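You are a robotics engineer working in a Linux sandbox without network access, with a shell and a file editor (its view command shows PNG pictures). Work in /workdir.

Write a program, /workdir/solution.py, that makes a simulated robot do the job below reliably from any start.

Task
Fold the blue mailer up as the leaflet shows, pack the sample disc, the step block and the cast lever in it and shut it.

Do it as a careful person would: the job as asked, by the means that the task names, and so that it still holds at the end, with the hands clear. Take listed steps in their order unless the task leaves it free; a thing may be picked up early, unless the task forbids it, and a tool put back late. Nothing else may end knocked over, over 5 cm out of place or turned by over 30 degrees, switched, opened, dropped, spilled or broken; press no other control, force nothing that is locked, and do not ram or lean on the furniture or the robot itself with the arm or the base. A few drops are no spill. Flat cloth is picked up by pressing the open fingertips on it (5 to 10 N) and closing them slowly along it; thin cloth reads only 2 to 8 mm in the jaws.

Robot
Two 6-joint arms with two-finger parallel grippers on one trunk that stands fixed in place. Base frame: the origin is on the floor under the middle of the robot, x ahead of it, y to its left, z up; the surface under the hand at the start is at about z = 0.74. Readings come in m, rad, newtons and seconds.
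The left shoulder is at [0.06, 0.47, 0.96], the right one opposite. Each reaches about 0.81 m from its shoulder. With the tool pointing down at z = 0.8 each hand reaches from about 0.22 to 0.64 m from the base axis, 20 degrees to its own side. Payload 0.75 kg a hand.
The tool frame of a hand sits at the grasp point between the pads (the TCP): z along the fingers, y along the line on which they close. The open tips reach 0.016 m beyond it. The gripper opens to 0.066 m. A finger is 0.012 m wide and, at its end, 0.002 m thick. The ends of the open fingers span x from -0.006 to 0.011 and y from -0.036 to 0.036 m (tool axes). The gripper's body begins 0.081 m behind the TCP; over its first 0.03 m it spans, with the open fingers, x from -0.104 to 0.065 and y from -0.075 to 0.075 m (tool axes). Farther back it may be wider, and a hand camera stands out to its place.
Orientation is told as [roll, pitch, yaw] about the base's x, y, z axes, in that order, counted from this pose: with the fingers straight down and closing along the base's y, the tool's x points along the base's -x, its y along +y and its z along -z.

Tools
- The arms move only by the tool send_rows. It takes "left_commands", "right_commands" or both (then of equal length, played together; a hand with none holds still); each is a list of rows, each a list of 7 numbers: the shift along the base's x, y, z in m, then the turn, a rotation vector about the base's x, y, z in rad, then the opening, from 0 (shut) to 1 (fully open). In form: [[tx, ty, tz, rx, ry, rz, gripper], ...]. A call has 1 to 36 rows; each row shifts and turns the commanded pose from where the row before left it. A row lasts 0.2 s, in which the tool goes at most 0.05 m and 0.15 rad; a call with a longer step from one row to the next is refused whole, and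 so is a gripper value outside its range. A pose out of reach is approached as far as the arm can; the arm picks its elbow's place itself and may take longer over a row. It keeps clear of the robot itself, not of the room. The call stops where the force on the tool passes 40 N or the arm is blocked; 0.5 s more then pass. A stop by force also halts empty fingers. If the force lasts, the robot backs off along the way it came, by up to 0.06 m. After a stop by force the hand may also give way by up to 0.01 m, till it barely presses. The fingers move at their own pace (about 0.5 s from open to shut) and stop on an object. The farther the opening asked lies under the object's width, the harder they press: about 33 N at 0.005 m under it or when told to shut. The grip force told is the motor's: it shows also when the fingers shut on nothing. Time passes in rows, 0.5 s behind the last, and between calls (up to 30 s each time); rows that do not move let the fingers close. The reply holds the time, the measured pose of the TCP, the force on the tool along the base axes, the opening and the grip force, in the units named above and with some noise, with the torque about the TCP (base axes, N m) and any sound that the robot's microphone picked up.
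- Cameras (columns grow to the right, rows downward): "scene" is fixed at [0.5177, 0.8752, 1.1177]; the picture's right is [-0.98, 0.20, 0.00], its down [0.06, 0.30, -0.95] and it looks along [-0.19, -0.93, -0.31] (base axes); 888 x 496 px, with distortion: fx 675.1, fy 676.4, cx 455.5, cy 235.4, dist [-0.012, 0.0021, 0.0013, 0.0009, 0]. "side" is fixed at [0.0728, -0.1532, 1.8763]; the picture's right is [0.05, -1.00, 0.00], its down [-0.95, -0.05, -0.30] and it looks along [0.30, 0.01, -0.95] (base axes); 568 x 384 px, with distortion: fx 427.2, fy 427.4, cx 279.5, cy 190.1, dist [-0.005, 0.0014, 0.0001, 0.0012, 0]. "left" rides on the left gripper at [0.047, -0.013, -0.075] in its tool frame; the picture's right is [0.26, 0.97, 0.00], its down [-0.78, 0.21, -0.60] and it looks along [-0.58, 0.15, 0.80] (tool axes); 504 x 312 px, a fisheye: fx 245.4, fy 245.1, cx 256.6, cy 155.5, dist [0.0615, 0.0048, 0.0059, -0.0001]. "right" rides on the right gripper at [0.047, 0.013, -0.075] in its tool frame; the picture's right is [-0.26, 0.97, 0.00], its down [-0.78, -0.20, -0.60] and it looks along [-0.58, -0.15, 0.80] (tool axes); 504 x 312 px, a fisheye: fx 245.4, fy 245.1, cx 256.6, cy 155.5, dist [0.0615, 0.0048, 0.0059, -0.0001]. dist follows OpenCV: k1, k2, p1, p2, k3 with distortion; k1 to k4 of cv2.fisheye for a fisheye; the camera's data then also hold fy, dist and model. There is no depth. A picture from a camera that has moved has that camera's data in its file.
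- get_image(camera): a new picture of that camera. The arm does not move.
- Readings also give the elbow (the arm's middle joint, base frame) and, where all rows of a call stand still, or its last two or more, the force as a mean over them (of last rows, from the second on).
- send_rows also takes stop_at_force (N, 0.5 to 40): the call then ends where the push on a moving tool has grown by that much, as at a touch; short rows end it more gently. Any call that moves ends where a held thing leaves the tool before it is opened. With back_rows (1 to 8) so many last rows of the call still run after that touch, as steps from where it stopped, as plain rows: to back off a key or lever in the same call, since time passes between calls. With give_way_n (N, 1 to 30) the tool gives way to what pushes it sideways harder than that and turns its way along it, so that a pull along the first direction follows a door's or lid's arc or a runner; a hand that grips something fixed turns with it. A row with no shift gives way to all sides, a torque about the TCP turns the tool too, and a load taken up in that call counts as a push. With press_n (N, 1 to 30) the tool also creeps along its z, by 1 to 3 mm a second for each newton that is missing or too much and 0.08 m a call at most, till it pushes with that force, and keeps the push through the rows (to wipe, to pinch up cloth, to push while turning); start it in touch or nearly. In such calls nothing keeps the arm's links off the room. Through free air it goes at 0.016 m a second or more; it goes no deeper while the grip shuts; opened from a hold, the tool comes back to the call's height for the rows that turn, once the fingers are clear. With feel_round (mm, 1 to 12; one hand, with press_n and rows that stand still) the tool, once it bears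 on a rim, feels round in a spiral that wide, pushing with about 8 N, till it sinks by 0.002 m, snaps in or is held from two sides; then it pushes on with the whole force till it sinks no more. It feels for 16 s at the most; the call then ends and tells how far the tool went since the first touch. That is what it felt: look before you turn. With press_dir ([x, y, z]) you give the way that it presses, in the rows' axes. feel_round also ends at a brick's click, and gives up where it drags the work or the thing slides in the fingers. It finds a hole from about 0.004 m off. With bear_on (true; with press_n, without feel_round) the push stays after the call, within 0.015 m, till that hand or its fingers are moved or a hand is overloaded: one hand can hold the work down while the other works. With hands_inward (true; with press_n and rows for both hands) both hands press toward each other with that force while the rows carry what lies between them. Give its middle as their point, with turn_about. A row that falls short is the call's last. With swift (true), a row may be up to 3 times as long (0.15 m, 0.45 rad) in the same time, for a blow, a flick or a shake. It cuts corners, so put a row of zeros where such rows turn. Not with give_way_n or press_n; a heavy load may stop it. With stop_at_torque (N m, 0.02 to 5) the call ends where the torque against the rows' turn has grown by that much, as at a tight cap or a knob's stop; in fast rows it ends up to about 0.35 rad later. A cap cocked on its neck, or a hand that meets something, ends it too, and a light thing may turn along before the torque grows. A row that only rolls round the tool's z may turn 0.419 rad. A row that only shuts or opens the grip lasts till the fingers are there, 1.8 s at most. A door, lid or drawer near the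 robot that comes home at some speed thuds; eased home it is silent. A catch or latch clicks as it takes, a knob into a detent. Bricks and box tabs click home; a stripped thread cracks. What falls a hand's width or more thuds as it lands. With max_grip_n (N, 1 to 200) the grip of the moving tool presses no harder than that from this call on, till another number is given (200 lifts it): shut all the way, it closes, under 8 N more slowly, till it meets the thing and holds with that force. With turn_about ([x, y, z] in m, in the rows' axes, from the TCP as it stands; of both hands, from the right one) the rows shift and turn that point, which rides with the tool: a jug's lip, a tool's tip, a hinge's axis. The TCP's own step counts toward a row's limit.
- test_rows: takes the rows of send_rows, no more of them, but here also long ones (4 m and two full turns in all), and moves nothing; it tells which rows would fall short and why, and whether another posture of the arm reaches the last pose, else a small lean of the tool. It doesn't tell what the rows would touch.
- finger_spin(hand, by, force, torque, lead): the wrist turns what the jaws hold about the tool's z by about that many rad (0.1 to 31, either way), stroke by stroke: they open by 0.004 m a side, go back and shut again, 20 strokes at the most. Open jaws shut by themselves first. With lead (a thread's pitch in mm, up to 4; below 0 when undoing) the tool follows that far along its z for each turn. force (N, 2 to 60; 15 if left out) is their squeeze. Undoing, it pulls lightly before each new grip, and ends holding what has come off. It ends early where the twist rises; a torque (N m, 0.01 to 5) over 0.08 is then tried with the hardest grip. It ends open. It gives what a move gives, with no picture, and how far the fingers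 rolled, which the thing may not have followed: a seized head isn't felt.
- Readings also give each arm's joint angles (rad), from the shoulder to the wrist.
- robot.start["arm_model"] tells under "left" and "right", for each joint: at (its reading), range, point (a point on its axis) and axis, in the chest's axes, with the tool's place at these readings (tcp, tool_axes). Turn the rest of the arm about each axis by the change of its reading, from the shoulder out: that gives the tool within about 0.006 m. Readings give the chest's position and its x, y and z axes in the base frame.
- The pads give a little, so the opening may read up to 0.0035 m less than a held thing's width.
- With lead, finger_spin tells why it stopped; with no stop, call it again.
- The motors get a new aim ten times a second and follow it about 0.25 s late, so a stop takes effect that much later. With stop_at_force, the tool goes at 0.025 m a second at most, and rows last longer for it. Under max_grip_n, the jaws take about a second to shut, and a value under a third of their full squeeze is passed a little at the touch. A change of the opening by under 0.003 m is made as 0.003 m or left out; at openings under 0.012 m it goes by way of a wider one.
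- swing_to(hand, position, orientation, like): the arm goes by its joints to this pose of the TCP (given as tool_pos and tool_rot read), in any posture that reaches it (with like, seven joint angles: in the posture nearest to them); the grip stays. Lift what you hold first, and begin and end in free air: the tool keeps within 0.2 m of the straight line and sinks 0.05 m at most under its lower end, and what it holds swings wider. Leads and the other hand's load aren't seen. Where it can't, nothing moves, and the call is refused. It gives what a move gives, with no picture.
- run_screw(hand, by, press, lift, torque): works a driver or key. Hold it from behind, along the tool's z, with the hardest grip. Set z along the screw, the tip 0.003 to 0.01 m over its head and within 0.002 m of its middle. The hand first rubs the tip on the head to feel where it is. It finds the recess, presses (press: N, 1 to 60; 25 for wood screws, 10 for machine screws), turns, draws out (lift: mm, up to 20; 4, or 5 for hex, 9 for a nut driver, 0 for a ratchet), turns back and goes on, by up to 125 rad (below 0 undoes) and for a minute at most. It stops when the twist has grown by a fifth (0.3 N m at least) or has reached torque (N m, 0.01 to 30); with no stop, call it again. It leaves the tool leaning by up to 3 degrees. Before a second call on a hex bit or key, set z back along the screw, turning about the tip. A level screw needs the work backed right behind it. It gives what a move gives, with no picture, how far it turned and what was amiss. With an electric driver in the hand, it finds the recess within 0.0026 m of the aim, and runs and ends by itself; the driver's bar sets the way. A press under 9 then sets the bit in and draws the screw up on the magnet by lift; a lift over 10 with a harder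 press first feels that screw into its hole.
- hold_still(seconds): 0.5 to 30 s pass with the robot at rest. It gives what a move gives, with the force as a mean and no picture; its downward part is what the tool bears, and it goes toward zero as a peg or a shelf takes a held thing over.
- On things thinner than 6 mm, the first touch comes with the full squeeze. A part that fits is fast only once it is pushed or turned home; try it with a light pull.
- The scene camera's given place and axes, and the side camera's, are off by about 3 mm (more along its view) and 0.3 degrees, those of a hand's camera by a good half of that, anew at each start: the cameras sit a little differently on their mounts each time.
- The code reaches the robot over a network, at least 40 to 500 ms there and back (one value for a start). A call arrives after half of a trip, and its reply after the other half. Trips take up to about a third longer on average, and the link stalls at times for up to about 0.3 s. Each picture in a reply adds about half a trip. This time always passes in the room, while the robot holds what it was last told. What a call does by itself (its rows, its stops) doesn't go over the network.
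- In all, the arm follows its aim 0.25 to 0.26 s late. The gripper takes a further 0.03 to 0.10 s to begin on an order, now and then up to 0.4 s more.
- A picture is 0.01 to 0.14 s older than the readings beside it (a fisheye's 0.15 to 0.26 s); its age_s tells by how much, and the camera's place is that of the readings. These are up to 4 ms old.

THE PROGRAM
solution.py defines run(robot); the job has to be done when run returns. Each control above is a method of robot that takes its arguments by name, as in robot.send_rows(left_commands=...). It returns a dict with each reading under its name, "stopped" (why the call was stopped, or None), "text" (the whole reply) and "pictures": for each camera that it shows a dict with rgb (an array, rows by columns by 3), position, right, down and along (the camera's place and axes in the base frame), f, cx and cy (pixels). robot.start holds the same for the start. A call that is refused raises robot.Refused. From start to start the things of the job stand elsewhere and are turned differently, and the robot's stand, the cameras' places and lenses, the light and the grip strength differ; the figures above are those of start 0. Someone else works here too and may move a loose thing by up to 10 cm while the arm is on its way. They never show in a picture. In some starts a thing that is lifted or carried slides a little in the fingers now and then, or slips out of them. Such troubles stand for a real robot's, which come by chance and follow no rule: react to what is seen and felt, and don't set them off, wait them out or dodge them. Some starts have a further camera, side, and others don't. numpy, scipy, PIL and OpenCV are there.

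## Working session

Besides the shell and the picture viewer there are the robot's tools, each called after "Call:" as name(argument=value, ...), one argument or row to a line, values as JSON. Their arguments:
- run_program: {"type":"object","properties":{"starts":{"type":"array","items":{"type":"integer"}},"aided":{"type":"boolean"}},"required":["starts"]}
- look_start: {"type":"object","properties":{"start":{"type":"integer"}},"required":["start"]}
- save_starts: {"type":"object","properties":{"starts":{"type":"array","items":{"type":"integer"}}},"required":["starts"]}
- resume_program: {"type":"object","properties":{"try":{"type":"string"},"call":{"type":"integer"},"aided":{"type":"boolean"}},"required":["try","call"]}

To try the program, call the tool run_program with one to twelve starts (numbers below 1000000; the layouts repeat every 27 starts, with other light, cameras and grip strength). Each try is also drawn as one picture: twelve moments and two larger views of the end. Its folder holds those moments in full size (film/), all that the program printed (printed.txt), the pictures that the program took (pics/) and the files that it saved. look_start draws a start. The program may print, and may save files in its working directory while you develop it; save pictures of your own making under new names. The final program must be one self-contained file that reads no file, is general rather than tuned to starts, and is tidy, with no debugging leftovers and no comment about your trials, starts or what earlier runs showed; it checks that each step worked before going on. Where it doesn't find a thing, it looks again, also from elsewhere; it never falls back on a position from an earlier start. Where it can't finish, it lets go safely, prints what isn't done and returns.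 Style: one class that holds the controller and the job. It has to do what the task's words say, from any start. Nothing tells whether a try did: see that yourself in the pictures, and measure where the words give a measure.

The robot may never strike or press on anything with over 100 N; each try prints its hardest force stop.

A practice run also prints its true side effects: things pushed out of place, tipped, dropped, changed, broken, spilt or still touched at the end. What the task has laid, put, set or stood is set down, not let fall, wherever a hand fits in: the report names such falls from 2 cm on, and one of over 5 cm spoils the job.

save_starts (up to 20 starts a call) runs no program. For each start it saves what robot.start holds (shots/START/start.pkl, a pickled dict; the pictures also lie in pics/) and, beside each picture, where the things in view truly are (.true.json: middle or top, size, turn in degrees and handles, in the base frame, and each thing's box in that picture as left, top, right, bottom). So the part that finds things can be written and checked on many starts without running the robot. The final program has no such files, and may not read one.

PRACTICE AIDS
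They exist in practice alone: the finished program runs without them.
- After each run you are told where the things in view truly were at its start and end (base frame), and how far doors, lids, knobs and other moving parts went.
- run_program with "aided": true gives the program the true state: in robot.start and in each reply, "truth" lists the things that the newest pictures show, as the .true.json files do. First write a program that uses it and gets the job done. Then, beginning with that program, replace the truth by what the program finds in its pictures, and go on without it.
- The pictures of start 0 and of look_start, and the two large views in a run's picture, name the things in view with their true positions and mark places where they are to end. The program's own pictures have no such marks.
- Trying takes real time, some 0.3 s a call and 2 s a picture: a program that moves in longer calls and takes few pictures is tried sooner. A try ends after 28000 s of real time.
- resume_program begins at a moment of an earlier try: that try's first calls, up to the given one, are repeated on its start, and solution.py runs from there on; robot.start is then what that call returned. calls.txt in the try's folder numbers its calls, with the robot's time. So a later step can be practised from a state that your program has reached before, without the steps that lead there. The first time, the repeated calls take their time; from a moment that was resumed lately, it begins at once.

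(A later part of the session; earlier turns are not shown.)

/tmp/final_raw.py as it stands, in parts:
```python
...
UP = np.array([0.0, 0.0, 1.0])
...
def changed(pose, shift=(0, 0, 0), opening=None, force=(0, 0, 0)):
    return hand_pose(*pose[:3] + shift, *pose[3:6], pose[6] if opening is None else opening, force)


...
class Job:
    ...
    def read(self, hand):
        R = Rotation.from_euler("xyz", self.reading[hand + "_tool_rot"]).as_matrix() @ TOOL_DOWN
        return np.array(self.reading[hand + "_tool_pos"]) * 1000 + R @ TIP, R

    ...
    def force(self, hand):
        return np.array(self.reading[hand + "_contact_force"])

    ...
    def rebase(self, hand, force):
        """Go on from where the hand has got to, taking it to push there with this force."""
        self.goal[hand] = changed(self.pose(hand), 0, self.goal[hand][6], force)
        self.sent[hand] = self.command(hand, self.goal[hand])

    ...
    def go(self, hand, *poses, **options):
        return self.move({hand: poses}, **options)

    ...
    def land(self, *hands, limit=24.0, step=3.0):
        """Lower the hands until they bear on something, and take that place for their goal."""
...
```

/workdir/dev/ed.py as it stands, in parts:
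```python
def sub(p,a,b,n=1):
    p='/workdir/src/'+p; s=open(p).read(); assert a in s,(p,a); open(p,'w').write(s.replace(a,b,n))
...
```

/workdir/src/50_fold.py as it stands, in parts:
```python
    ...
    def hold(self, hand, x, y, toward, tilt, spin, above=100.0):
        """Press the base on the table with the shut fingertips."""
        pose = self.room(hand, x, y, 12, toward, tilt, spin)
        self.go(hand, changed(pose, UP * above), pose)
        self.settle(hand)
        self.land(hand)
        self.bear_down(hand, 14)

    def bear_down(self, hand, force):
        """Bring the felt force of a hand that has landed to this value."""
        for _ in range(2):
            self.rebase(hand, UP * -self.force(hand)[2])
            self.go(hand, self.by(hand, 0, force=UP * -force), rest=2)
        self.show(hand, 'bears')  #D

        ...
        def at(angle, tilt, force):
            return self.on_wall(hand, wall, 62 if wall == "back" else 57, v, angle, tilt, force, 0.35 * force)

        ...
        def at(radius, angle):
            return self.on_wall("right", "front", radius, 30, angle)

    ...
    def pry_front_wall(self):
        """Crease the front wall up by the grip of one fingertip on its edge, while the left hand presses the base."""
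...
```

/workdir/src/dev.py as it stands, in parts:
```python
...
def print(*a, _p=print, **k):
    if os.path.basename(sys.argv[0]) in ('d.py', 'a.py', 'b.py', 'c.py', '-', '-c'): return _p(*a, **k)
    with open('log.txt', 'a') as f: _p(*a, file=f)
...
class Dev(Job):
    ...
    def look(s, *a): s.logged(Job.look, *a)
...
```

```bash
cd /workdir && cat src/50_fold.py && cat final.sh full.sh
```

```text
    # --------------------------------------------------------------------------- folding

    @staticmethod
    def until(done, complaint, action, *arguments):
        """Repeat an action until it has worked."""
        for _ in range(3):
            if done():
                return
            action(*arguments)
        if not done():
            raise Trouble(complaint)

    def spot(self, panel, u, v, angles=(), depth=0.0):
        """Box frame place of the blank's point (u, v), and its panel's axes, with some creases at other angles."""
        Rs, ts = panel_frames({**self.box, **dict(angles), "x": 0, "y": 0, "yaw": 0})
        R, t = Rs[NAMES.index(panel)], ts[NAMES.index(panel)]
        return R @ [u, v, depth] + t - UP * TABLE, R

    @staticmethod
    def lower_finger(pose):
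        """The pose shifted so that the lower of the open fingertips is where their middle was."""
        across = attitude(pose)[:, 1]
        return changed(pose, across * np.sign(across[2]) * (pose[6] / 2 + 1), force=pose[7:])

    def hold(self, hand, x, y, toward, tilt, spin, above=100.0):
        """Press the base on the table with the shut fingertips."""
        pose = self.room(hand, x, y, 12, toward, tilt, spin)
        self.go(hand, changed(pose, UP * above), pose)
        self.settle(hand)
        self.land(hand)
        self.bear_down(hand, 14)

    def bear_down(self, hand, force):
        """Bring the felt force of a hand that has landed to this value."""
        for _ in range(2):
            self.rebase(hand, UP * -self.force(hand)[2])
            self.go(hand, self.by(hand, 0, force=UP * -force), rest=2)
        self.show(hand, 'bears')  #D

    def lean(self, hand, toward, tilt, spin, force):
        """Lean the hand that holds the base about its fingertips."""
        self.go(hand, self.room(hand, *self.local(self.goal[hand]), toward, tilt, spin, 0, UP * -force))
        self.land(hand)
        self.bear_down(hand, force)

    def release(self, *hands):
        """Lift the hands straight out of the mailer and take them home."""
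        self.move({hand: [self.by(hand, UP * rise) for rise in (8, max(20, TABLE + 130 - self.goal[hand][2]))]
                   for hand in hands})
        self.go_home(*hands)

    def on_grip(self, hand, angle=90.0, up=0.0, opening=0.0, press=0.0, roll=0.0):
        """The jaws astride the wall that self.grip names; roll lifts the mailer's left side."""
        wall, along, lean, spin = self.grip
        if wall == "front":
            point = self.spot("front", -108, along, {"front": angle})[0]
        else:
            point = np.array([along, 95.0 * SIDE[wall], 40.0])
        lean = np.add(lean, [90 - angle, roll])
        return self.room(hand, *turn([roll, 0, 0]) @ point + UP * up, heading(lean), np.linalg.norm(lean), spin,
                         opening, UP * -press)

    def take(self, hand, *grip):
        """Grip a wall from above and set it square."""
        self.grip = grip
        angle = min(self.box["front"], 87.0) if grip[0] == "front" else 90.0
        self.go(hand, self.on_grip(hand, angle, 100, 45), self.on_grip(hand, angle, 42, 45))
        self.settle(hand)
        self.go(hand, self.on_grip(hand, angle, 0, 45))
        self.settle(hand)
        self.go(hand, self.on_grip(hand, angle), rest=2)
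        self.show(hand, 'wall held')  #D
        if not 0.8 < self.width(hand) < 14:
            raise Trouble(f"the {grip[0]} wall is not between the jaws")
        self.go(hand, self.on_grip(hand))
        self.box["front"] = 90.0

    def leave(self, hand):
        self.go(hand, self.on_grip(hand), *[self.on_grip(hand, opening=40)] * 3, self.on_grip(hand, 90, 100, 40))

    def carry(self, hand, *places):
        """Slide the mailer by the gripped wall through places (x, y, yaw)."""
        angle = 76.0 if self.grip[0] == "front" else 90.0
        poses = [self.on_grip(hand, angle, 2)]
        for place in places:
            start = np.array([self.box[key] for key in PLACE])
            for share in np.linspace(0, 1, 2 + int(abs(place[2] - start[2]) / 12))[1:]:
                self.box.update(zip(PLACE, start + share * (place - start)))
                poses.append(self.on_grip(hand, angle, 2))
        self.go(hand, *poses, self.on_grip(hand), speed=100)
        self.settle(hand)

    def off(self, station):
        """How far the mailer's rim is from where it would be at a station."""
        x, y, yaw = np.subtract(STATIONS[station], [self.box[key] for key in PLACE])
        return np.hypot(x, y) + 2 * abs(yaw)

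    def bring(self, station, within):
        """Take the mailer to a station by a wall, unless it is near enough."""
        if self.off(station) < within:
            return
        hand = self.locked[-1] if self.locked else "right"
        self.take(hand, *(hand, -14, (10, 0), 0) if self.locked else ("front", 20, (0, 0), 90))
        detour = [(370, 100, self.box["yaw"]), (370, 100, 20)] * (self.box["yaw"] - STATIONS[station][2] > 60)
        self.carry(hand, *detour, STATIONS[station])
        self.leave(hand)
        self.go_home(hand)
        self.look({} if self.locked else {"front": 85}, 10)

    def on_wall(self, hand, wall, radius, v, angle, tilt=45.0, force=0.0, thrust=0.0):
        """The shut fingertips on the outside of the front or back wall."""
        e = 1 if wall == "back" else -1
        point, R = self.spot(wall, e * (61.5 + radius), v, {wall: angle}, -2.5)
        return self.room(hand, *np.maximum(point, [-np.inf, -np.inf, 4]), 90 + 90 * e, tilt, -90, 0,
                         R @ [-e * thrust, 0, force])

    def set_wall(self, hand, wall, v, angle):
        """Lay a wall nearly flat on the base and keep it there, so that it springs back to square."""
        def at(angle, tilt, force):
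            return self.on_wall(hand, wall, 62 if wall == "back" else 57, v, angle, tilt, force, 0.35 * force)

        self.go(hand, *[at(a, 45, 3) for a in np.linspace(self.box[wall], 124, 5)], speed=70)
        self.go(hand, at(135, 38, 5), at(148, 35, 8), speed=12)  # here the ears meet the side panels
        if wall == "back":
            holder = OTHER[hand]
            out = -attitude(self.goal[holder])[:, 2]
            self.go(holder, self.by(holder, out * 8), self.by(holder, out * 90),
                    self.room(holder, -190, 0, 100, 0, 33, 180), speed=100)
            self.show(hand); self.snap('scene', 'side'); self.angles('alone')  #D
        self.go(hand, at(angle, 35, 11), speed=25)
        self.call("hold_still", seconds=18)
        self.show(hand); self.show(OTHER[hand]); self.snap('scene', 'side'); self.angles('max')  #D
        self.go(hand, *[at(a, 45, 0) for a in (145, 130, 110, 90, 70, 50)], speed=90)

    def spatula(self, hand, point, toward, spin, force=(0, 0, 0)):
        """The open jaws leaning far over, with the lower fingertip at point."""
        return self.lower_finger(self.room(hand, *point[:2], max(point[2], 5), toward, 58, spin, JAWS, force))

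    def raise_front_wall(self):
        """Pry the front wall off the table, get under it and fold it over, while the left hand presses the base."""
        def at(radius, angle):
            return self.on_wall("right", "front", radius, 30, angle)

        if self.box["front"] > 78:
            return
        if self.box["front"] < 11:
            self.place_blank()
        self.hold("left", 20, 30, 180, 33, -90)
        self.look({"front": self.box["front"]})
        for press in (14, 16, 19):
            if self.box["front"] < 11:
                self.bear_down("left", press)
                self.pry_front_wall()
        if self.box["front"] < 11:
            raise Trouble("the front wall could not be lifted")
        self.go("right", changed(at(105, 5), UP * 60), changed(at(100, 5), UP * 3))
        self.settle("right")
        self.go("right", at(90, 0), at(56, self.box["front"] - 12), speed=100)
        self.set_wall("right", "front", 30, 153)
        self.go("left", self.by("left", 0, force=UP * -10))
        self.release(*HANDS)
        self.look({"front": 95, "left front ear": -38, "right front ear": -38})
        if self.box["front"] < 78:
            raise Trouble("the front wall does not stand")

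    def pry_front_wall(self):
        """Crease the front wall up by the grip of one fingertip on its edge, while the left hand presses the base."""
        crease, inward = self.spot("front", -61.5, 25)[0], turn(UP * self.box["yaw"])[:, 0]

        def at(share, beyond=0.0, thrust=0.0):
            point = self.spot("front", -130.7 - beyond, 25, {"front": 54 * share})[0]
            along = unit(crease - point)
            lift = (thrust > 0) * min(1.0, 0.3 + 3 * share) * 300 / np.linalg.norm(crease - point)
            force = thrust * along + lift * np.cross(along, PANELS["front"].axis)
            return self.lower_finger(self.room("right", *point, 0, 35 - 8 * share, -90, JAWS, force))

        self.go("right", changed(at(0, 6), UP * 70), changed(at(0, 6), UP * 5))
        self.settle("right")
        self.land("right")
        self.show("right", 'table')  #D
        way = unit(np.cross(UP, self.goal["right"][:3] - shoulder_of("right")))
        way *= np.sign(way @ inward)
        self.go("right", self.by("right", 0, force=UP * -7),
                self.by("right", way * 8 / (way @ inward), force=7 * (way - UP)), speed=25)
        self.show("right", 'slid')  #D
        self.rebase("right", 7 * (way - UP))
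        slip, held = self.goal["right"][:3] - at(0)[:3], self.goal["left"]
        print('   slip', turn(UP * -self.box["yaw"]) @ slip)  #D
        arc = [at(share, -1, 10) for share in np.linspace(0, 1, 12) ** 1.3]
        arc = [changed(pose, slip, force=pose[7:]) for pose in arc]
        self.go("left", changed(held, force=held[7:] - 5 * inward))
        self.go("right", self.by("right", 0, force=10 * inward - 5 * UP), *arc, speed=100)
        self.show("right", 'lift'); self.angles(); self.show("left")  #D
        self.go("left", held)
        self.go("right", changed(at(0.9, 25), slip), changed(at(0.3, 35), slip))
        self.release("right")
        self.look({"front": 12})

    def break_back_wall(self):
        """Tip the mailer by its front wall, get under a wing and swing the lid up, to crease the back wall."""
        def under_wing(angle, out=0.0, force=0.0):
            point, R = self.spot("right wing", 214 + 0.95 * out, -113 - 0.33 * out, {"back": angle, "lid": 0}, -3)
            return self.spatula("left", point, 161, -109, R @ UP * force)

        self.release(*HANDS)
        self.take("right", "front", 40, (0, 0), 90)
        self.go("left", changed(under_wing(0, 50), UP * 60), changed(under_wing(0, 45), UP * 6))
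        self.settle("left")
        self.go("right", self.on_grip("right", 88, 42, roll=-8), speed=80)
        self.settle("right")
        self.go("left", under_wing(0))
        self.settle("left")
        self.go("right", self.on_grip("right", 90, 2), speed=60)
        self.settle("right")
        self.leave("right")
        self.hold("right", -15, 0, 0, 10, 180, 60)
        self.look({"front": 85, "back": 2})
        self.go("left", *[under_wing(a, 0, 1.5) for a in range(6, 97, 10)], speed=120)
        self.angles('pass 1')  #D
        self.go("left", *[under_wing(a) for a in (80, 60, 40, 20)], under_wing(10, 70))
        self.release("left")
        self.look({"front": 90, "back": 32})

    def raise_back_wall(self):
        """Push the lid up from below and fold the back wall over, while the right hand presses the base."""
        def at(radius, angle, force=0.0):
            return self.on_wall("left", "back", radius, 0, angle, 48, force)

        if self.box["back"] > 85:
            return
        self.bring("walls", 35)
        if self.box["back"] > 10:
            self.hold("right", -15, 0, 0, 10, 180)
            self.look({"front": 90, "back": 40}, 10, 20)
        self.until(lambda: self.box["back"] > 18, "the back wall could not be lifted", self.break_back_wall)
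        self.mark('back broken')  #D
        self.lean("right", 0, 33, 180, 17)
        self.box["front"] = 72.0
        self.look({"left front ear": -30, "right front ear": -30})
        start = self.box["back"] + 0.7 * self.box["lid"] - 12
        self.go("left", at(300, start + 10), at(290, start), at(236, start))
        self.go("left", *[at(236, a, 0.5) for a in np.linspace(start, 88, 7)], at(140, 90), at(60, 92, 2), speed=120)
        self.settle("left", within=4, tries=2)
        self.show('left'); self.show('right'); self.snap('scene'); self.angles('upright')  #D
        self.box["back"] = 92.0
        self.set_wall("left", "back", 0, 164)
        self.go("left", self.room("left", 200, 0, 60, 180, 45, -90))
        self.go_home(*HANDS)
        self.box["front"] = 78.0
        self.look({"back": 96, "lid": -16, "left back ear": -40, "right back ear": -40,
                   "left front ear": -28, "right front ear": -28}, 12)
        if self.box["back"] < 85:
            raise Trouble("the back wall does not stand")

    def fold_ear(self, hand, end):
        """Swing an ear well past square, so that it springs back to about square."""
        s, ear = SIDE[hand], f"{hand} {end} ear"

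        def at(angle, force=0.0, shift=(0, 0, 0)):
            if end == "back":
                u, v, tilt = (np.interp(angle, (12, 70), ends) for ends in ((66.5, 85), (145, 136), (49, 55)))
                point, R = self.spot(ear, u, v * s, {ear: angle, "back": 90}, np.interp(angle, (-35, -5), (-10, -5)))
                toward = np.interp(angle, (-35, -5, 12, 45, 150), (-98, -122, -122, -92, -64))
                lean = (toward * s, tilt, (toward - 90) * s)
            else:
                point, R = self.spot(ear, -102, 136 * s, {ear: angle}, np.interp(angle, (0, 70), (-12, -5)))
                lean = (np.interp(angle, (40, 150), (-90, -115)) * s, np.interp(angle, (0, 100), (12, 24)), 90 * s)
            return self.room(hand, *point + shift, *lean, 0, R @ UP * force)

        start = min(self.box[ear], 0) - 8
        behind = np.array([18.0, 0.0, 3.0] if end == "back" else [-16.0, 4.0 * s, 0.0])
        away = behind + ((8, 45 * s, 15) if end == "back" else (10, 15 * s, 45))
        self.go(hand, changed(at(start, 0, away + [0, 35 * s, 0]), UP * 70), at(start, 0, away), at(start, 0, behind))
        self.settle(hand)
        self.show(hand, ear)  #D
        self.go(hand, *[at(a, 2) for a in np.linspace(start + 10, 152 if end == "back" else 148, 12)], speed=100)
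        self.call("hold_still", seconds=8)
        self.show(hand, ear); self.show(OTHER[hand]); self.snap('scene'); self.angles('max')  #D
        self.go(hand, *[at(angle) for angle in (120, 90, 65)], at(65, 0, (0, 50 * s, 30)), at(65, 0, (0, 90 * s, 90)))
        self.go_home(hand)
        self.look({ear: 95})
        angle = ear_angle(self.box, ear, self.views)
        print('   ear angle', angle)  #D
        self.box[ear] = angle or scan_mailer({**self.box, ear: 0.0}, {ear: 10.0}, self.views)[ear]

    def square_back_wall(self, hand):
        """Nudge the back wall upright by the lid's wing, so that its ear lies level."""
        s = SIDE[hand]

        def at(back, lid, aside=0.0):
            point = self.spot(f"{hand} wing", 200, (122 + aside) * s, {"back": back, "lid": lid}, -6)[0]
            return self.room(hand, *point, -95 * s, 50, -90 * s)

        back, lid = self.box["back"] - 10, self.box["lid"]
        self.go(hand, at(back, lid, 100), at(back, lid))
        self.go(hand, at(94, lid + 4), speed=70, rest=2)
        self.show(hand); self.snap('scene'); self.angles('nudged')  #D
        self.go(hand, at(back + 8, lid), at(back + 8, lid, 100))
        self.go_home(hand)
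        self.look({"back": 91})

    def break_side(self, hand):
        """Get under the side panels and swing them up once, which breaks the outer wall's crease."""
        s, holder, outer = SIDE[hand], OTHER[hand], f"{hand} outer"

        def under(angle, out=0.0, force=0.0):
            angles = {outer: angle, f"{hand} top": 0, f"{hand} inner": 0}
            point, R = self.spot(f"{hand} inner", -8, (222 + out) * s, angles, -3)
            return self.spatula(hand, point, -90 * s, 180, R @ UP * force)

        self.go(hand, changed(under(0, 55), UP * 70), changed(under(0, 45), UP * 6))
        self.settle(hand)
        self.go(holder, self.on_grip(holder, 90, 20, roll=4.5 * s), speed=60)
        self.settle(holder)
        self.snap('scene'); self.angles('lifted')  #D
        self.go(hand, under(0))
        self.settle(hand)
        self.go(holder, self.on_grip(holder), self.on_grip(holder, press=7), speed=60)
        self.go(hand, *[under(a, 0, 1.5) for a in np.linspace(8, 86, 8)], speed=120, rest=3)
        self.show(hand); self.snap('scene'); self.angles('max')  #D
        self.go(hand, *[under(a) for a in (70, 50, 30)], under(25, 50))
        self.release(hand)
        self.look({outer: 40})

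    def roll_side(self, hand):
        """Raise the outer wall, then fold the inner wall over the ears between the jaws until it clicks in."""
        s = SIDE[hand]

        def at(outer, roll, radius):
            angles = {f"{hand} outer": outer, f"{hand} top": min(roll, 90), f"{hand} inner": max(roll - 90, 0)}
            point, R = self.spot(f"{hand} inner", -14, (174.1 + radius) * s, angles, -2.0)
            across = 100.5 - s * point[1]
            tilt = np.interp(roll, (55, 90, 150), (55, 40, -5))
            opening = min(JAWS, across / cos(tilt)) if roll > 55 else JAWS if outer > 60 else max(point[2] - 25, 0)
            middle = point + min(opening, JAWS) / 2 * np.array([0, s * cos(tilt), -sin(tilt)])
            lean = np.array([10.0, -s * tilt])
            return self.room(hand, *middle, heading(lean), np.linalg.norm(lean), -5 * s * tilt / 55, min(opening, JAWS),
                             R @ UP * 2 * (roll < 60))

        creases = [f"{hand} {part}" for part in ("outer", "top", "inner")]
        start = np.clip(self.box[creases[0]] - 16, 12, 40)
        curled = sum(self.box[crease] for crease in creases) > 75
        if curled:
            self.go(hand, *[changed(at(90, 55, 42), turn(UP * self.box["yaw"]) @ [0, out * s, 0]) for out in (140, 70)])
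            self.settle(hand)
        else:
            self.go(hand, changed(at(start, 0, 130), UP * 30), at(start, 0, 110), at(start, 0, 50))
            self.settle(hand)
            self.go(hand, *[at(a, 0, r) for a, r in zip(np.linspace(start, 90, 6), np.linspace(50, 42, 6))], speed=100)
        self.box.update(zip(creases, (52.0, 38.0, 70.0)))  # where the wall springs back to unless its tabs take
        rolls = range(55 if curled else 10, 161, 15)
        self.go(hand, *[at(90, roll, np.interp(roll, (90, 160), (42, 66))) for roll in rolls], speed=60)
        self.show(hand); self.snap('side'); self.angles('low')  #D
        self.heard = ""
        self.go(hand, at(90, 180, 61), changed(at(90, 180, 61), 0, 0), speed=20, rest=4)
        self.show(hand); self.snap('scene'); self.angles('shut'); print(tabtext(self, hand)); self.mark('rolled')  #D
        self.lock_side(hand)

    def lock_side(self, hand):
        """Stroke the rolled wall downward in a light grip, until its tabs click into the base."""
        for squeeze in (16, 11, 22, 16):
            if self.heard.count("click") >= 2:
                break
            self.rebase(hand, (0, 0, 0))
            self.go(hand, self.by(hand, 0, 14), rest=1)
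            self.go(hand, self.by(hand, UP * (TABLE + 26 - self.goal[hand][2])), speed=60)
            self.go(hand, self.by(hand, 0, 0), rest=6, max_grip_n=squeeze)
            self.show(hand, squeeze); print('grip', self.reading[hand + '_grip_force'])  #D
            self.rebase(hand, (0, 0, 0))
            self.go(hand, self.by(hand, 0, force=UP * -20), self.by(hand, UP * -6, force=UP * -24), speed=15, rest=5)
            self.show(hand); self.snap('scene'); print(tabtext(self, hand), self.heard)  #D
            self.go(hand, changed(self.pose(hand), UP * 3, 0), rest=1)
        self.go(hand, self.by(hand, 0, 30), rest=2, max_grip_n=200)
        if self.heard.count("click") < 2:
            raise Trouble(f"the {hand} side's tabs did not click in")
        self.box.update({f"{hand} {part}": angle for part, angle in LOCKED_SIDE.items()}, front=90.0, back=90.0)
        self.locked.append(hand)
        self.go(hand, self.by(hand, UP * 85), self.room(hand, -14, 170 * SIDE[hand], 115, 0, 10, 0, 30))

    def fold_side(self, hand):
        """Fold one side's ears in and roll its wall over them, while the other hand holds the box."""
        if hand in self.locked:
            return
        holder = OTHER[hand]
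        self.bring(hand, 100)
        self.take(holder, *(holder, -14, (10, 0), 0) if self.locked else ("front", -63, (0, 22), 90))
        self.carry(holder, STATIONS[hand])
        self.go(holder, self.on_grip(holder, press=7))
        self.look()
        for end in ("front", "back"):
            ear = f"{hand} {end} ear"
            self.until(lambda: self.box[ear] > 65, f"the {ear} is not in", self.fold_ear, hand, end)
        self.mark('ears')  #D
        self.until(lambda: self.box["back"] > 86, "the back wall leans out", self.square_back_wall, hand)
        self.until(lambda: self.box[f"{hand} outer"] > 22, f"the {hand} side is not raised", self.break_side, hand)
        self.mark('broken')  #D
        self.roll_side(hand)
        self.go_home(hand)
        self.leave(holder)
        self.go_home(holder)
        self.look()
#!/bin/bash
# builds the final solution.py
cd /workdir
{ cat src/[0-9]*.py | sed '/#D$/d'; printf '\n\ndef run(robot):\n    Job(robot).run()\n'; } > /tmp/final_raw.py
python3 - <<'PY'
import re
s=open('/tmp/final_raw.py').read()
s=re.sub(r'\n{3,}(?=    )','\n\n',s)                      # one blank line inside the class
s=re.sub(r'\n{2,}(?=(def |class |# ---))','\n\n\n',s)      # two at the top level
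s=re.sub(r'(# -{20,}[a-z ]*)\n\n\n',r'\1\n\n',s)
s=re.sub(r'\n{4,}','\n\n\n',s)
open('/workdir/solution.py','w').write(s)
PY
python3 -m py_compile /workdir/solution.py; wc /workdir/solution.py
#!/bin/bash
# full.sh [first stage] [last stage, exclusive] [resume run] [call]
R=""; [ -n "$3" ] && R=",(\"$3\",$4)"
/workdir/mk.sh <<EOF
def run(robot):
    j=Dev(robot$R); j.span=(${1:-0},${2:-99})
    try: j.run()
    except Exception:
        import traceback; print(traceback.format_exc())
EOF
```

```bash
cd /workdir && cat src/30_ctrl.py && cat /tmp/exp3.py
```

```text
class Trouble(Exception):
    """A step did not go as planned."""


class Job:
    """The controller and the job."""

    def __init__(self, robot):
        self.robot = robot
        self.reading = {k: v for k, v in robot.start.items() if k != "pictures"}
        self.offsets = {hand: np.zeros(6) for hand in HANDS}
        self.mounts, self.gains = {name: np.zeros(6) for name in CAMERAS}, {}
        self.sent, self.goal, self.lead = {}, {}, {hand: np.zeros(6) for hand in HANDS}
        for hand in HANDS:
            self.restart(hand, self.reading[hand + "_width"] * 1000)
        self.box, self.views, self.bent, self.locked = None, [], set(), []
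        self.parts, self.packed = {}, []
        self.heard, self.laden, self.grip = "", None, None

    # ---------------------------------------------------------------------------- readings

    def call(self, name, **arguments):
        reply = getattr(self.robot, name)(**arguments)
        self.reading.update({k: v for k, v in reply.items() if k != "pictures"})
        self.heard += "".join(line for line in reply["text"].splitlines() if line.startswith("heard"))
        return reply

    def read(self, hand):
        R = Rotation.from_euler("xyz", self.reading[hand + "_tool_rot"]).as_matrix() @ TOOL_DOWN
        return np.array(self.reading[hand + "_tool_pos"]) * 1000 + R @ TIP, R

    def width(self, hand):
        return self.reading[hand + "_width"] * 1000

    def force(self, hand):
        return np.array(self.reading[hand + "_contact_force"])

    def pose(self, hand):
        return pose_of(hand, *true_frame(hand, *self.read(hand), self.offsets[hand]), self.width(hand))

    def restart(self, hand, opening):
        """Take the measured pose for the commanded one."""
        self.sent[hand] = self.read(hand)
        self.goal[hand] = hand_pose(*self.pose(hand)[:6], opening)
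        self.lead[hand] = np.zeros(6)

    def room(self, hand, x, y, z, toward=0.0, tilt=0.0, spin=0.0, opening=0.0, force=(0, 0, 0)):
        """A hand pose given in the box frame; the fingers lean by tilt and point to the heading toward."""
        yaw = self.box["yaw"]
        place = turn(UP * yaw) @ [x, y, z] + [self.box["x"], self.box["y"], TABLE]
        return unwound(hand, hand_pose(*place, tilt * cos(toward + yaw), tilt * sin(toward + yaw), spin + yaw,
                                       opening, turn(UP * yaw) @ force))

    def local(self, point):
        return turn(UP * -self.box["yaw"]) @ (np.asarray(point)[:3] - [self.box["x"], self.box["y"], TABLE])

    # ------------------------------------------------------------------------------ motion

    def move(self, paths, speed=200.0, rest=0, **options):
        """Take each hand in paths through its poses."""
        tracks = {hand: [self.goal[hand]] for hand in paths}
        for k in range(max(map(len, paths.values()))):
            steps = {hand: poses[min(k, len(poses) - 1)] - tracks[hand][-1] for hand, poses in paths.items()}
            n = max(rows_for(step, speed) for step in steps.values())
            for hand, step in steps.items():
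                tracks[hand] += [tracks[hand][-1] + step * (i + 1) / n for i in range(n)]
        tracks = {hand: track[1:] + track[-1:] * rest for hand, track in tracks.items()}
        while any(tracks.values()):
            commands = {hand + "_commands": [self.row(hand, pose) for pose in tracks[hand][:36]] for hand in tracks}
            reply = self.call("send_rows", **commands, **options)
            stop, done = reply["stopped"], 36
            if stop and "left the tool" in stop and not self.laden:
                # Card that shifts between the jaws ends a call, too: go on from that row.
                done, count = int(re.search(r"row (\d+)", reply["text"])[1]), max(map(len, tracks.values()))
                tracks = {hand: tracks.get(hand, [self.goal[hand]] * count) for hand in HANDS}
                tracks = {hand: track + track[-1:] * (done >= count) for hand, track in tracks.items()}
                self.sent = {hand: self.read(hand) for hand in HANDS}
            elif stop:
                for hand in HANDS:
                    self.restart(hand, self.goal[hand][6])
                raise Trouble(stop)
            for hand in tracks:
                if f"{hand} hand out of reach" in reply["text"]:
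                    self.sent[hand] = self.read(hand)
            tracks = {hand: track[done:] for hand, track in tracks.items()}

    def aim(self, hand, pose):
        return read_frame(hand, pose[:3], attitude(pose), self.offsets[hand])

    def command(self, hand, pose):
        """What to command next for pose: each soft joint is led by its dead band and by its load."""
        (p0, R0), (p1, R1) = self.aim(hand, self.goal[hand]), self.aim(hand, pose)
        J = np.array([[*np.radians(np.cross(axis, p1 - point)), *axis] for axis, point in joint_axes(hand, p1, R1)]).T
        travel = np.linalg.lstsq(J, np.r_[p1 - p0, turn_of(R1 @ R0.T)], rcond=None)[0]
        self.lead[hand] = np.clip(self.lead[hand] + 4 * travel, -DEAD_BAND, DEAD_BAND)
        return true_frame(hand, p1, R1, self.lead[hand] + np.degrees(pose[7:] @ J[:3]) / STIFFNESS)

    def rebase(self, hand, force):
        """Go on from where the hand has got to, taking it to push there with this force."""
        self.goal[hand] = changed(self.pose(hand), 0, self.goal[hand][6], force)
        self.sent[hand] = self.command(hand, self.goal[hand])

    def row(self, hand, pose):
        (p0, R0), (p1, R1) = self.sent[hand], self.command(hand, pose)
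        shift, swing = p1 - R1 @ TIP - p0 + R0 @ TIP, turn_of(R1 @ R0.T)
        shift *= min(1.0, 49.5 / (np.linalg.norm(shift) + 1e-9))
        swing *= min(1.0, 8.5 / (np.linalg.norm(swing) + 1e-9))
        R1 = turn(swing) @ R0
        self.sent[hand], self.goal[hand] = (p0 - R0 @ TIP + shift + R1 @ TIP, R1), np.array(pose, float)
        return [*map(float, shift / 1000), *map(float, np.radians(swing)), float(np.clip(pose[6] / JAWS, 0, 1))]

    def go(self, hand, *poses, **options):
        return self.move({hand: poses}, **options)

    def by(self, hand, shift, opening=None, force=(0, 0, 0)):
        """The hand's commanded pose, shifted."""
        return changed(self.goal[hand], shift, opening, force)

    def settle(self, *hands, within=2.0, tries=3):
        """Correct the commands until the soft joints have brought the free hands where they were told."""
        for remaining in range(tries, -1, -1):
            paths = {}
            for hand in hands:
                (p, R), (p0, R0) = self.read(hand), self.aim(hand, self.goal[hand])
                if not remaining and np.linalg.norm(p - p0) > 20:
                    raise Trouble(f"the {hand} hand does not get to its place")
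                if remaining and max(np.linalg.norm(p - p0), np.linalg.norm(turn_of(R @ R0.T))) > within:
                    paths[hand] = [self.goal[hand]]
                    self.goal[hand] = self.pose(hand)
                    self.sent[hand] = (self.sent[hand][0] + 0.7 * (p - p0),
                                       turn(0.7 * turn_of(R @ R0.T)) @ self.sent[hand][1])
            if not paths:
                return
            self.move(paths)

    def land(self, *hands, limit=24.0, step=3.0):
        """Lower the hands until they bear on something, and take that place for their goal."""
        free = list(hands)
        for _ in range(int(limit / step)):
            before = {hand: self.pose(hand)[2] for hand in free}
            self.move({hand: [self.by(hand, UP * -step)] for hand in free})
            free = [hand for hand in free if before[hand] - self.pose(hand)[2] > 0.35 * step or self.force(hand)[2] < 4]
            if not free:
                break
        for hand in hands:
            self.rebase(hand, UP * -np.clip(self.force(hand)[2], 4, 12))
        return not free

    # ------------------------------------------------------------------------------ vision

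    def picture(self, name):
        """A new picture, with the camera's place as read."""
        data = self.call("get_image", camera=name)["pictures"][name]
        if name not in self.gains:
            self.gains[name] = white_balance(data)
        cam = make_camera(data, self.gains[name])
        cam.name = name
        if name in HANDS:
            cam.hand = self.read(name)
        return cam

    def placed(self, cam):
        """The camera where the calibration puts it, and how it answers to changes of the calibration."""
        cam = SimpleNamespace(**vars(cam), lever=np.zeros((6, 12 + 6 * len(self.mounts))))
        column, mount = 12 + 6 * list(self.mounts).index(cam.name), self.mounts[cam.name]
        axes = np.eye(3)
        if cam.name in HANDS:
            (p0, R0), (p1, axes) = cam.hand, true_frame(cam.name, *cam.hand, self.offsets[cam.name])
            cam.p, cam.R = p1 + axes @ R0.T @ (cam.p - p0), axes @ R0.T @ cam.R
            for i, (axis, point) in enumerate(joint_axes(cam.name, p1, axes)):
                cam.lever[:, 6 * HANDS.index(cam.name) + i] = [*np.radians(np.cross(axis, cam.p - point)), *axis]
        cam.lever[:, column:column + 6] = np.kron(np.eye(2), axes)
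        cam.pivot = cam.p
        cam.slack = np.repeat([1.0, 0.25] if cam.name in HANDS else [0.3, 0.03], 3)
        return shifted(cam, cam.lever[:, column:column + 6] @ mount)

    def calibrate(self, pictures, reaches):
        """Fit the blank's place, the joints' errors and the cameras' mounts to pictures of the flat blank."""
        spread = np.concatenate([[1.0, 1.0, 1.2, 2.5, 2.0, 2.0] * 2] +
                                [np.repeat([2.0, 0.25] if name in HANDS else [4.0, 0.35], 3) for name in self.mounts])
        cams = [self.placed(cam) for cam in pictures]
        fit = fit_mailer(self.box, {"x": 20, "y": 20, "yaw": 3}, cams, spread, reaches)
        self.box = fit.box
        for i, name in enumerate(self.mounts):
            self.mounts[name] = self.mounts[name] + fit.shared[12 + 6 * i:18 + 6 * i]
        for i, hand in enumerate(HANDS):
            aim = self.aim(hand, self.goal[hand])
            self.offsets[hand] = self.offsets[hand] + fit.shared[6 * i:6 * i + 6]
            self.goal[hand][:6] = pose_of(hand, *true_frame(hand, *aim, self.offsets[hand]), 0)[:6]
        return fit

    def look(self, expected=(), astray=6.0, doubt=12.0):
        """Measure the mailer's place and its creases; expected gives the angles that are thought to have changed."""
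        fixed = [f"{hand} {part}" for hand in self.locked for part in LOCKED_SIDE]
        fixed += ["front", "back"] * bool(self.locked)
        expected = {name: angle for name, angle in dict(expected).items() if name not in fixed}
        self.box.update(expected)
        self.bent.update(expected)
        cams = [self.placed(self.picture(name)) for name in CAMERAS]
        self.views = [cam for cam in cams if np.linalg.norm(self.local(cam.p) - UP * 30) > 220]
        fits = []
        for spread in (astray, 25.0, 12.0):
            guess = max(fits, key=lambda fit: fit.good).box if len(fits) > 1 else self.box
            loose = {"x": spread, "y": spread, "yaw": spread / 2.5, **dict.fromkeys(expected, doubt)}
            free = {**{name: 3.0 if name in self.bent and name not in fixed else 0.3 for name in NAMES[1:]}, **loose}
            rough = scan_mailer(guess, free if fits else loose, self.views)
            fits.append(fit_mailer(rough, free, self.views, reaches=(12, 8, 5, 3)))
            if fits[-1].share > 0.7:
                break
        fit = max(fits, key=lambda fit: fit.good)
        self.fit = fit; self.fits = len(fits)  #D
        if fit.share < 0.45:
            raise Trouble("the mailer does not look as expected")
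        self.box = fit_mailer(fit.box, {key: spread / 4 for key, spread in free.items()}, cams, reaches=(4, 3)).box

    def look_about(self, creases):
        """Measure a mailer that may have gone anywhere, from other places if need be."""
        for x, y, z in ((0, 0, 0), (90, -90, 40), (-20, 90, -20)):
            self.move({hand: [changed(self.home(hand), (x, y * s, z))] for hand, s in SIDE.items()}, rest=1)
            with suppress(Trouble):
                self.look({crease: self.box[crease] for crease in creases}, 20, 25)
                return self.go_home(*HANDS)
        raise Trouble("the mailer was not found")

    def look_at_blank(self):
        """Find the flat blank, wherever it lies."""
        cams = [self.placed(self.picture(name)) for name in CAMERAS]
        fit = fit_mailer(search_blank(cams), {"x": 10, "y": 10, "yaw": 3}, cams, reaches=(12, 8, 5, 3))
        self.fit = fit; self.fits = 1  #D
        if fit.share < 0.6:
            raise Trouble("the flat blank was not found")
        self.box = fit.box

class X(Dev):
    def show(s, *a): pass
    def F(s, h): return turn(UP * -s.box['yaw']) @ -s.force(h)
    def pry(self, tag, tilt, hx, press, pull, felt, thrust, first=0.3, lean=35):
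        if abs(self.box['y'] - 45) > 22 or abs(self.box['yaw'] - 85) > 9: self.place_blank()
        pose = self.room('left', hx, 30, 12, 180, tilt, -90)
        self.go('left', changed(pose, UP * 100), pose); self.settle('left'); self.land('left'); self.bear_down('left', press)
        Job.look(self, {'front': 0}); b0 = dict(self.box)
        crease, inward = self.spot("front", -61.5, 25)[0], turn(UP * self.box["yaw"])[:, 0]
        def at(share, beyond=0.0, thrust=0.0):
            point = self.spot("front", -130.7 - beyond, 25, {"front": 54 * share})[0]
            along = unit(crease - point)
            lift = (thrust > 0) * min(1.0, first + 3 * share) * 300 / np.linalg.norm(crease - point)
            force = thrust * along + lift * np.cross(along, PANELS["front"].axis)
            return self.lower_finger(self.room("right", *point, 0, lean - 8 * share, -90, JAWS, force))
        self.go("right", changed(at(0, 6), UP * 70), changed(at(0, 6), UP * 5))
        self.settle("right"); self.land("right")
        way = unit(np.cross(UP, self.goal["right"][:3] - shoulder_of("right")))
        way *= np.sign(way @ inward)
        o = tag
        try:
            self.go("right", self.by("right", 0, force=UP * -7),
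                    self.by("right", way * 8 / (way @ inward), force=7 * (way - UP)), speed=25)
            o += f" L{self.F('left')} R{self.F('right')}"
            self.rebase("right", -self.force("right") if felt else 7 * (way - UP))
            slip, held = self.goal["right"][:3] - at(0)[:3], self.goal["left"]
            arc = [at(share, -1, thrust) for share in (np.linspace(0, 1, 12) ** 1.3)[:6]]
            arc = [changed(pose, slip, force=pose[7:]) for pose in arc]
            self.move({"left": [changed(held, force=held[7:] - pull[0] * inward - pull[1] * UP)], "right": [self.by("right", 0, force=thrust * inward - 5 * UP), *arc]}, speed=100)
            o += f" -> L{self.F('left')} R{self.F('right')}"
            self.call('get_image', camera='scene'); t = truebox(self.truth, self.box)
            o += f" front {t['front']:.0f} back {t['back']:.1f} slid {self.local([t['x'], t['y'], 0])[0]:.0f}"
            self.go("right", changed(at(0.3, 25), slip), changed(at(0.3, 35), slip))
        except Trouble as e: o += ' ' + str(e)[:36]
        print(o)
        self.release(*HANDS)
        Job.look(self, {'front': 2})
        if self.box['front'] > 3.5: raise Exception('creased %.0f' % self.box['front'])
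    def look_at_blank(s): Job.look_at_blank(s)
def run(robot):
    j=X(robot,(RUN,CALL))
    try:
        j.release(*HANDS)
        for v in VARIANTS: j.pry(*v)
    except Exception:
        import traceback; print(traceback.format_exc()[-300:])
VARIANTS = [('A 33/18/0/10', 33, 20, 18, (0, 0), 1, 10), ('B 33/18/3+3/10', 33, 20, 18, (3, 3), 1, 10), ('C 24/21/3/11', 24, 26, 21, (3, 2), 1, 11), ('D 33/15/5+5/10', 33, 20, 15, (5, 5), 1, 10)] * 2
```

```bash
cd /workdir && cp -r src src_bak8 && python3 - <<'EOF'
exec(open('/workdir/dev/ed.py').read())
f='/workdir/src/50_fold.py'
import inspect
print(inspect.signature(sub))
EOF
cat dev/ed.py
```

```text
(p, a, b, n=1)
def sub(p,a,b,n=1):
    p='/workdir/src/'+p; s=open(p).read(); assert a in s,(p,a); open(p,'w').write(s.replace(a,b,n))
def between(p,a,b,new):
    p='/workdir/src/'+p; s=open(p).read(); i=s.index(a); k=s.index(b,i) if b else len(s); open(p,'w').write(s[:i]+new+s[k:])
```

```bash
cd /workdir && python3 - <<'EOF'
exec(open('/workdir/dev/ed.py').read())
f='50_fold.py'
sub(f,'''    def hold(self, hand, x, y, toward, tilt, spin, above=100.0):''','''    def hold(self, hand, x, y, toward, tilt, spin, above=100.0, force=14.0):''')
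sub(f,'''        self.land(hand)
        self.bear_down(hand, 14)
''','''        self.land(hand)
        self.bear_down(hand, force)
''')
sub(f,'''        self.hold("left", 20, 30, 180, 33, -90)
        self.look({"front": self.box["front"]})
        for press in (14, 16, 19):
            if self.box["front"] < 11:
                self.bear_down("left", press)
                self.pry_front_wall()
''','''        self.hold("left", 20, 30, 180, 33, -90, force=18)
        self.look({"front": self.box["front"]})
        for press in (20, 16, 18):
            if self.box["front"] < 11:
                self.pry_front_wall()
            if self.box["front"] < 11:
                self.bear_down("left", press)
''')
sub(f,'''        self.rebase("right", 7 * (way - UP))
        slip, held = self.goal["right"][:3] - at(0)[:3], self.goal["left"]
''','''        self.rebase("right", -self.force("right"))
        slip = self.goal["right"][:3] - at(0)[:3]
''')
sub(f,'''        self.go("left", changed(held, force=held[7:] - 5 * inward))
''','')
sub(f,'''        self.go("left", held)
''','')
EOF
sed -n '/def raise_front_wall/,/def break_back_wall/p' src/50_fold.py; ./full.sh 0 3
```

```text
    def raise_front_wall(self):
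        """Pry the front wall off the table, get under it and fold it over, while the left hand presses the base."""
        def at(radius, angle):
            return self.on_wall("right", "front", radius, 30, angle)

        if self.box["front"] > 78:
            return
        if self.box["front"] < 11:
            self.place_blank()
        self.hold("left", 20, 30, 180, 33, -90, force=18)
        self.look({"front": self.box["front"]})
        for press in (20, 16, 18):
            if self.box["front"] < 11:
                self.pry_front_wall()
            if self.box["front"] < 11:
                self.bear_down("left", press)
        if self.box["front"] < 11:
            raise Trouble("the front wall could not be lifted")
        self.go("right", changed(at(105, 5), UP * 60), changed(at(100, 5), UP * 3))
        self.settle("right")
        self.go("right", at(90, 0), at(56, self.box["front"] - 12), speed=100)
        self.set_wall("right", "front", 30, 153)
        self.go("left", self.by("left", 0, force=UP * -10))
        self.release(*HANDS)
        self.look({"front": 95, "left front ear": -38, "right front ear": -38})
        if self.box["front"] < 78:
            raise Trouble("the front wall does not stand")

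    def pry_front_wall(self):
        """Crease the front wall up by the grip of one fingertip on its edge, while the left hand presses the base."""
        crease, inward = self.spot("front", -61.5, 25)[0], turn(UP * self.box["yaw"])[:, 0]

        def at(share, beyond=0.0, thrust=0.0):
            point = self.spot("front", -130.7 - beyond, 25, {"front": 54 * share})[0]
            along = unit(crease - point)
            lift = (thrust > 0) * min(1.0, 0.3 + 3 * share) * 300 / np.linalg.norm(crease - point)
            force = thrust * along + lift * np.cross(along, PANELS["front"].axis)
            return self.lower_finger(self.room("right", *point, 0, 35 - 8 * share, -90, JAWS, force))

        self.go("right", changed(at(0, 6), UP * 70), changed(at(0, 6), UP * 5))
        self.settle("right")
        self.land("right")
        self.show("right", 'table')  #D
        way = unit(np.cross(UP, self.goal["right"][:3] - shoulder_of("right")))
        way *= np.sign(way @ inward)
        self.go("right", self.by("right", 0, force=UP * -7),
                self.by("right", way * 8 / (way @ inward), force=7 * (way - UP)), speed=25)
        self.show("right", 'slid')  #D
        self.rebase("right", -self.force("right"))
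        slip = self.goal["right"][:3] - at(0)[:3]
        print('   slip', turn(UP * -self.box["yaw"]) @ slip)  #D
        arc = [at(share, -1, 10) for share in np.linspace(0, 1, 12) ** 1.3]
        arc = [changed(pose, slip, force=pose[7:]) for pose in arc]
        self.go("right", self.by("right", 0, force=10 * inward - 5 * UP), *arc, speed=100)
        self.show("right", 'lift'); self.angles(); self.show("left")  #D
        self.go("right", changed(at(0.9, 25), slip), changed(at(0.3, 35), slip))
        self.release("right")
        self.look({"front": 12})

    def break_back_wall(self):
```

```bash
cd /workdir && python3 - <<'EOF'
exec(open('/workdir/dev/ed.py').read())
f='50_fold.py'
sub(f,'''    def hold(self, hand, x, y, toward, tilt, spin, above=100.0, force=14.0):''','''    def hold(self, hand, x, y, toward, tilt, spin, above=100.0):''')
sub(f,'''        self.land(hand)
        self.bear_down(hand, force)

    def bear_down''','''        self.land(hand)
        self.bear_down(hand, 14)

    def bear_down''')
sub(f,'''        self.hold("left", 20, 30, 180, 33, -90, force=18)
        self.look({"front": self.box["front"]})
        for press in (20, 16, 18):
            if self.box["front"] < 11:
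                self.pry_front_wall()
            if self.box["front"] < 11:
                self.bear_down("left", press)
''','''        self.hold("left", 20, 30, 180, 33, -90)
        self.look({"front": self.box["front"]})
        for press in (18, 20, 16):
            if self.box["front"] < 11:
                self.bear_down("left", press)
                self.pry_front_wall()
''')
EOF
diff src/50_fold.py src_bak8/50_fold.py; ./full.sh 0 3
```

```text
150c150
<         for press in (18, 20, 16):
---
>         for press in (14, 16, 19):
186,187c186,187
<         self.rebase("right", -self.force("right"))
<         slip = self.goal["right"][:3] - at(0)[:3]
---
>         self.rebase("right", 7 * (way - UP))
>         slip, held = self.goal["right"][:3] - at(0)[:3], self.goal["left"]
190a191
>         self.go("left", changed(held, force=held[7:] - 5 * inward))
192a194
>         self.go("left", held)
```

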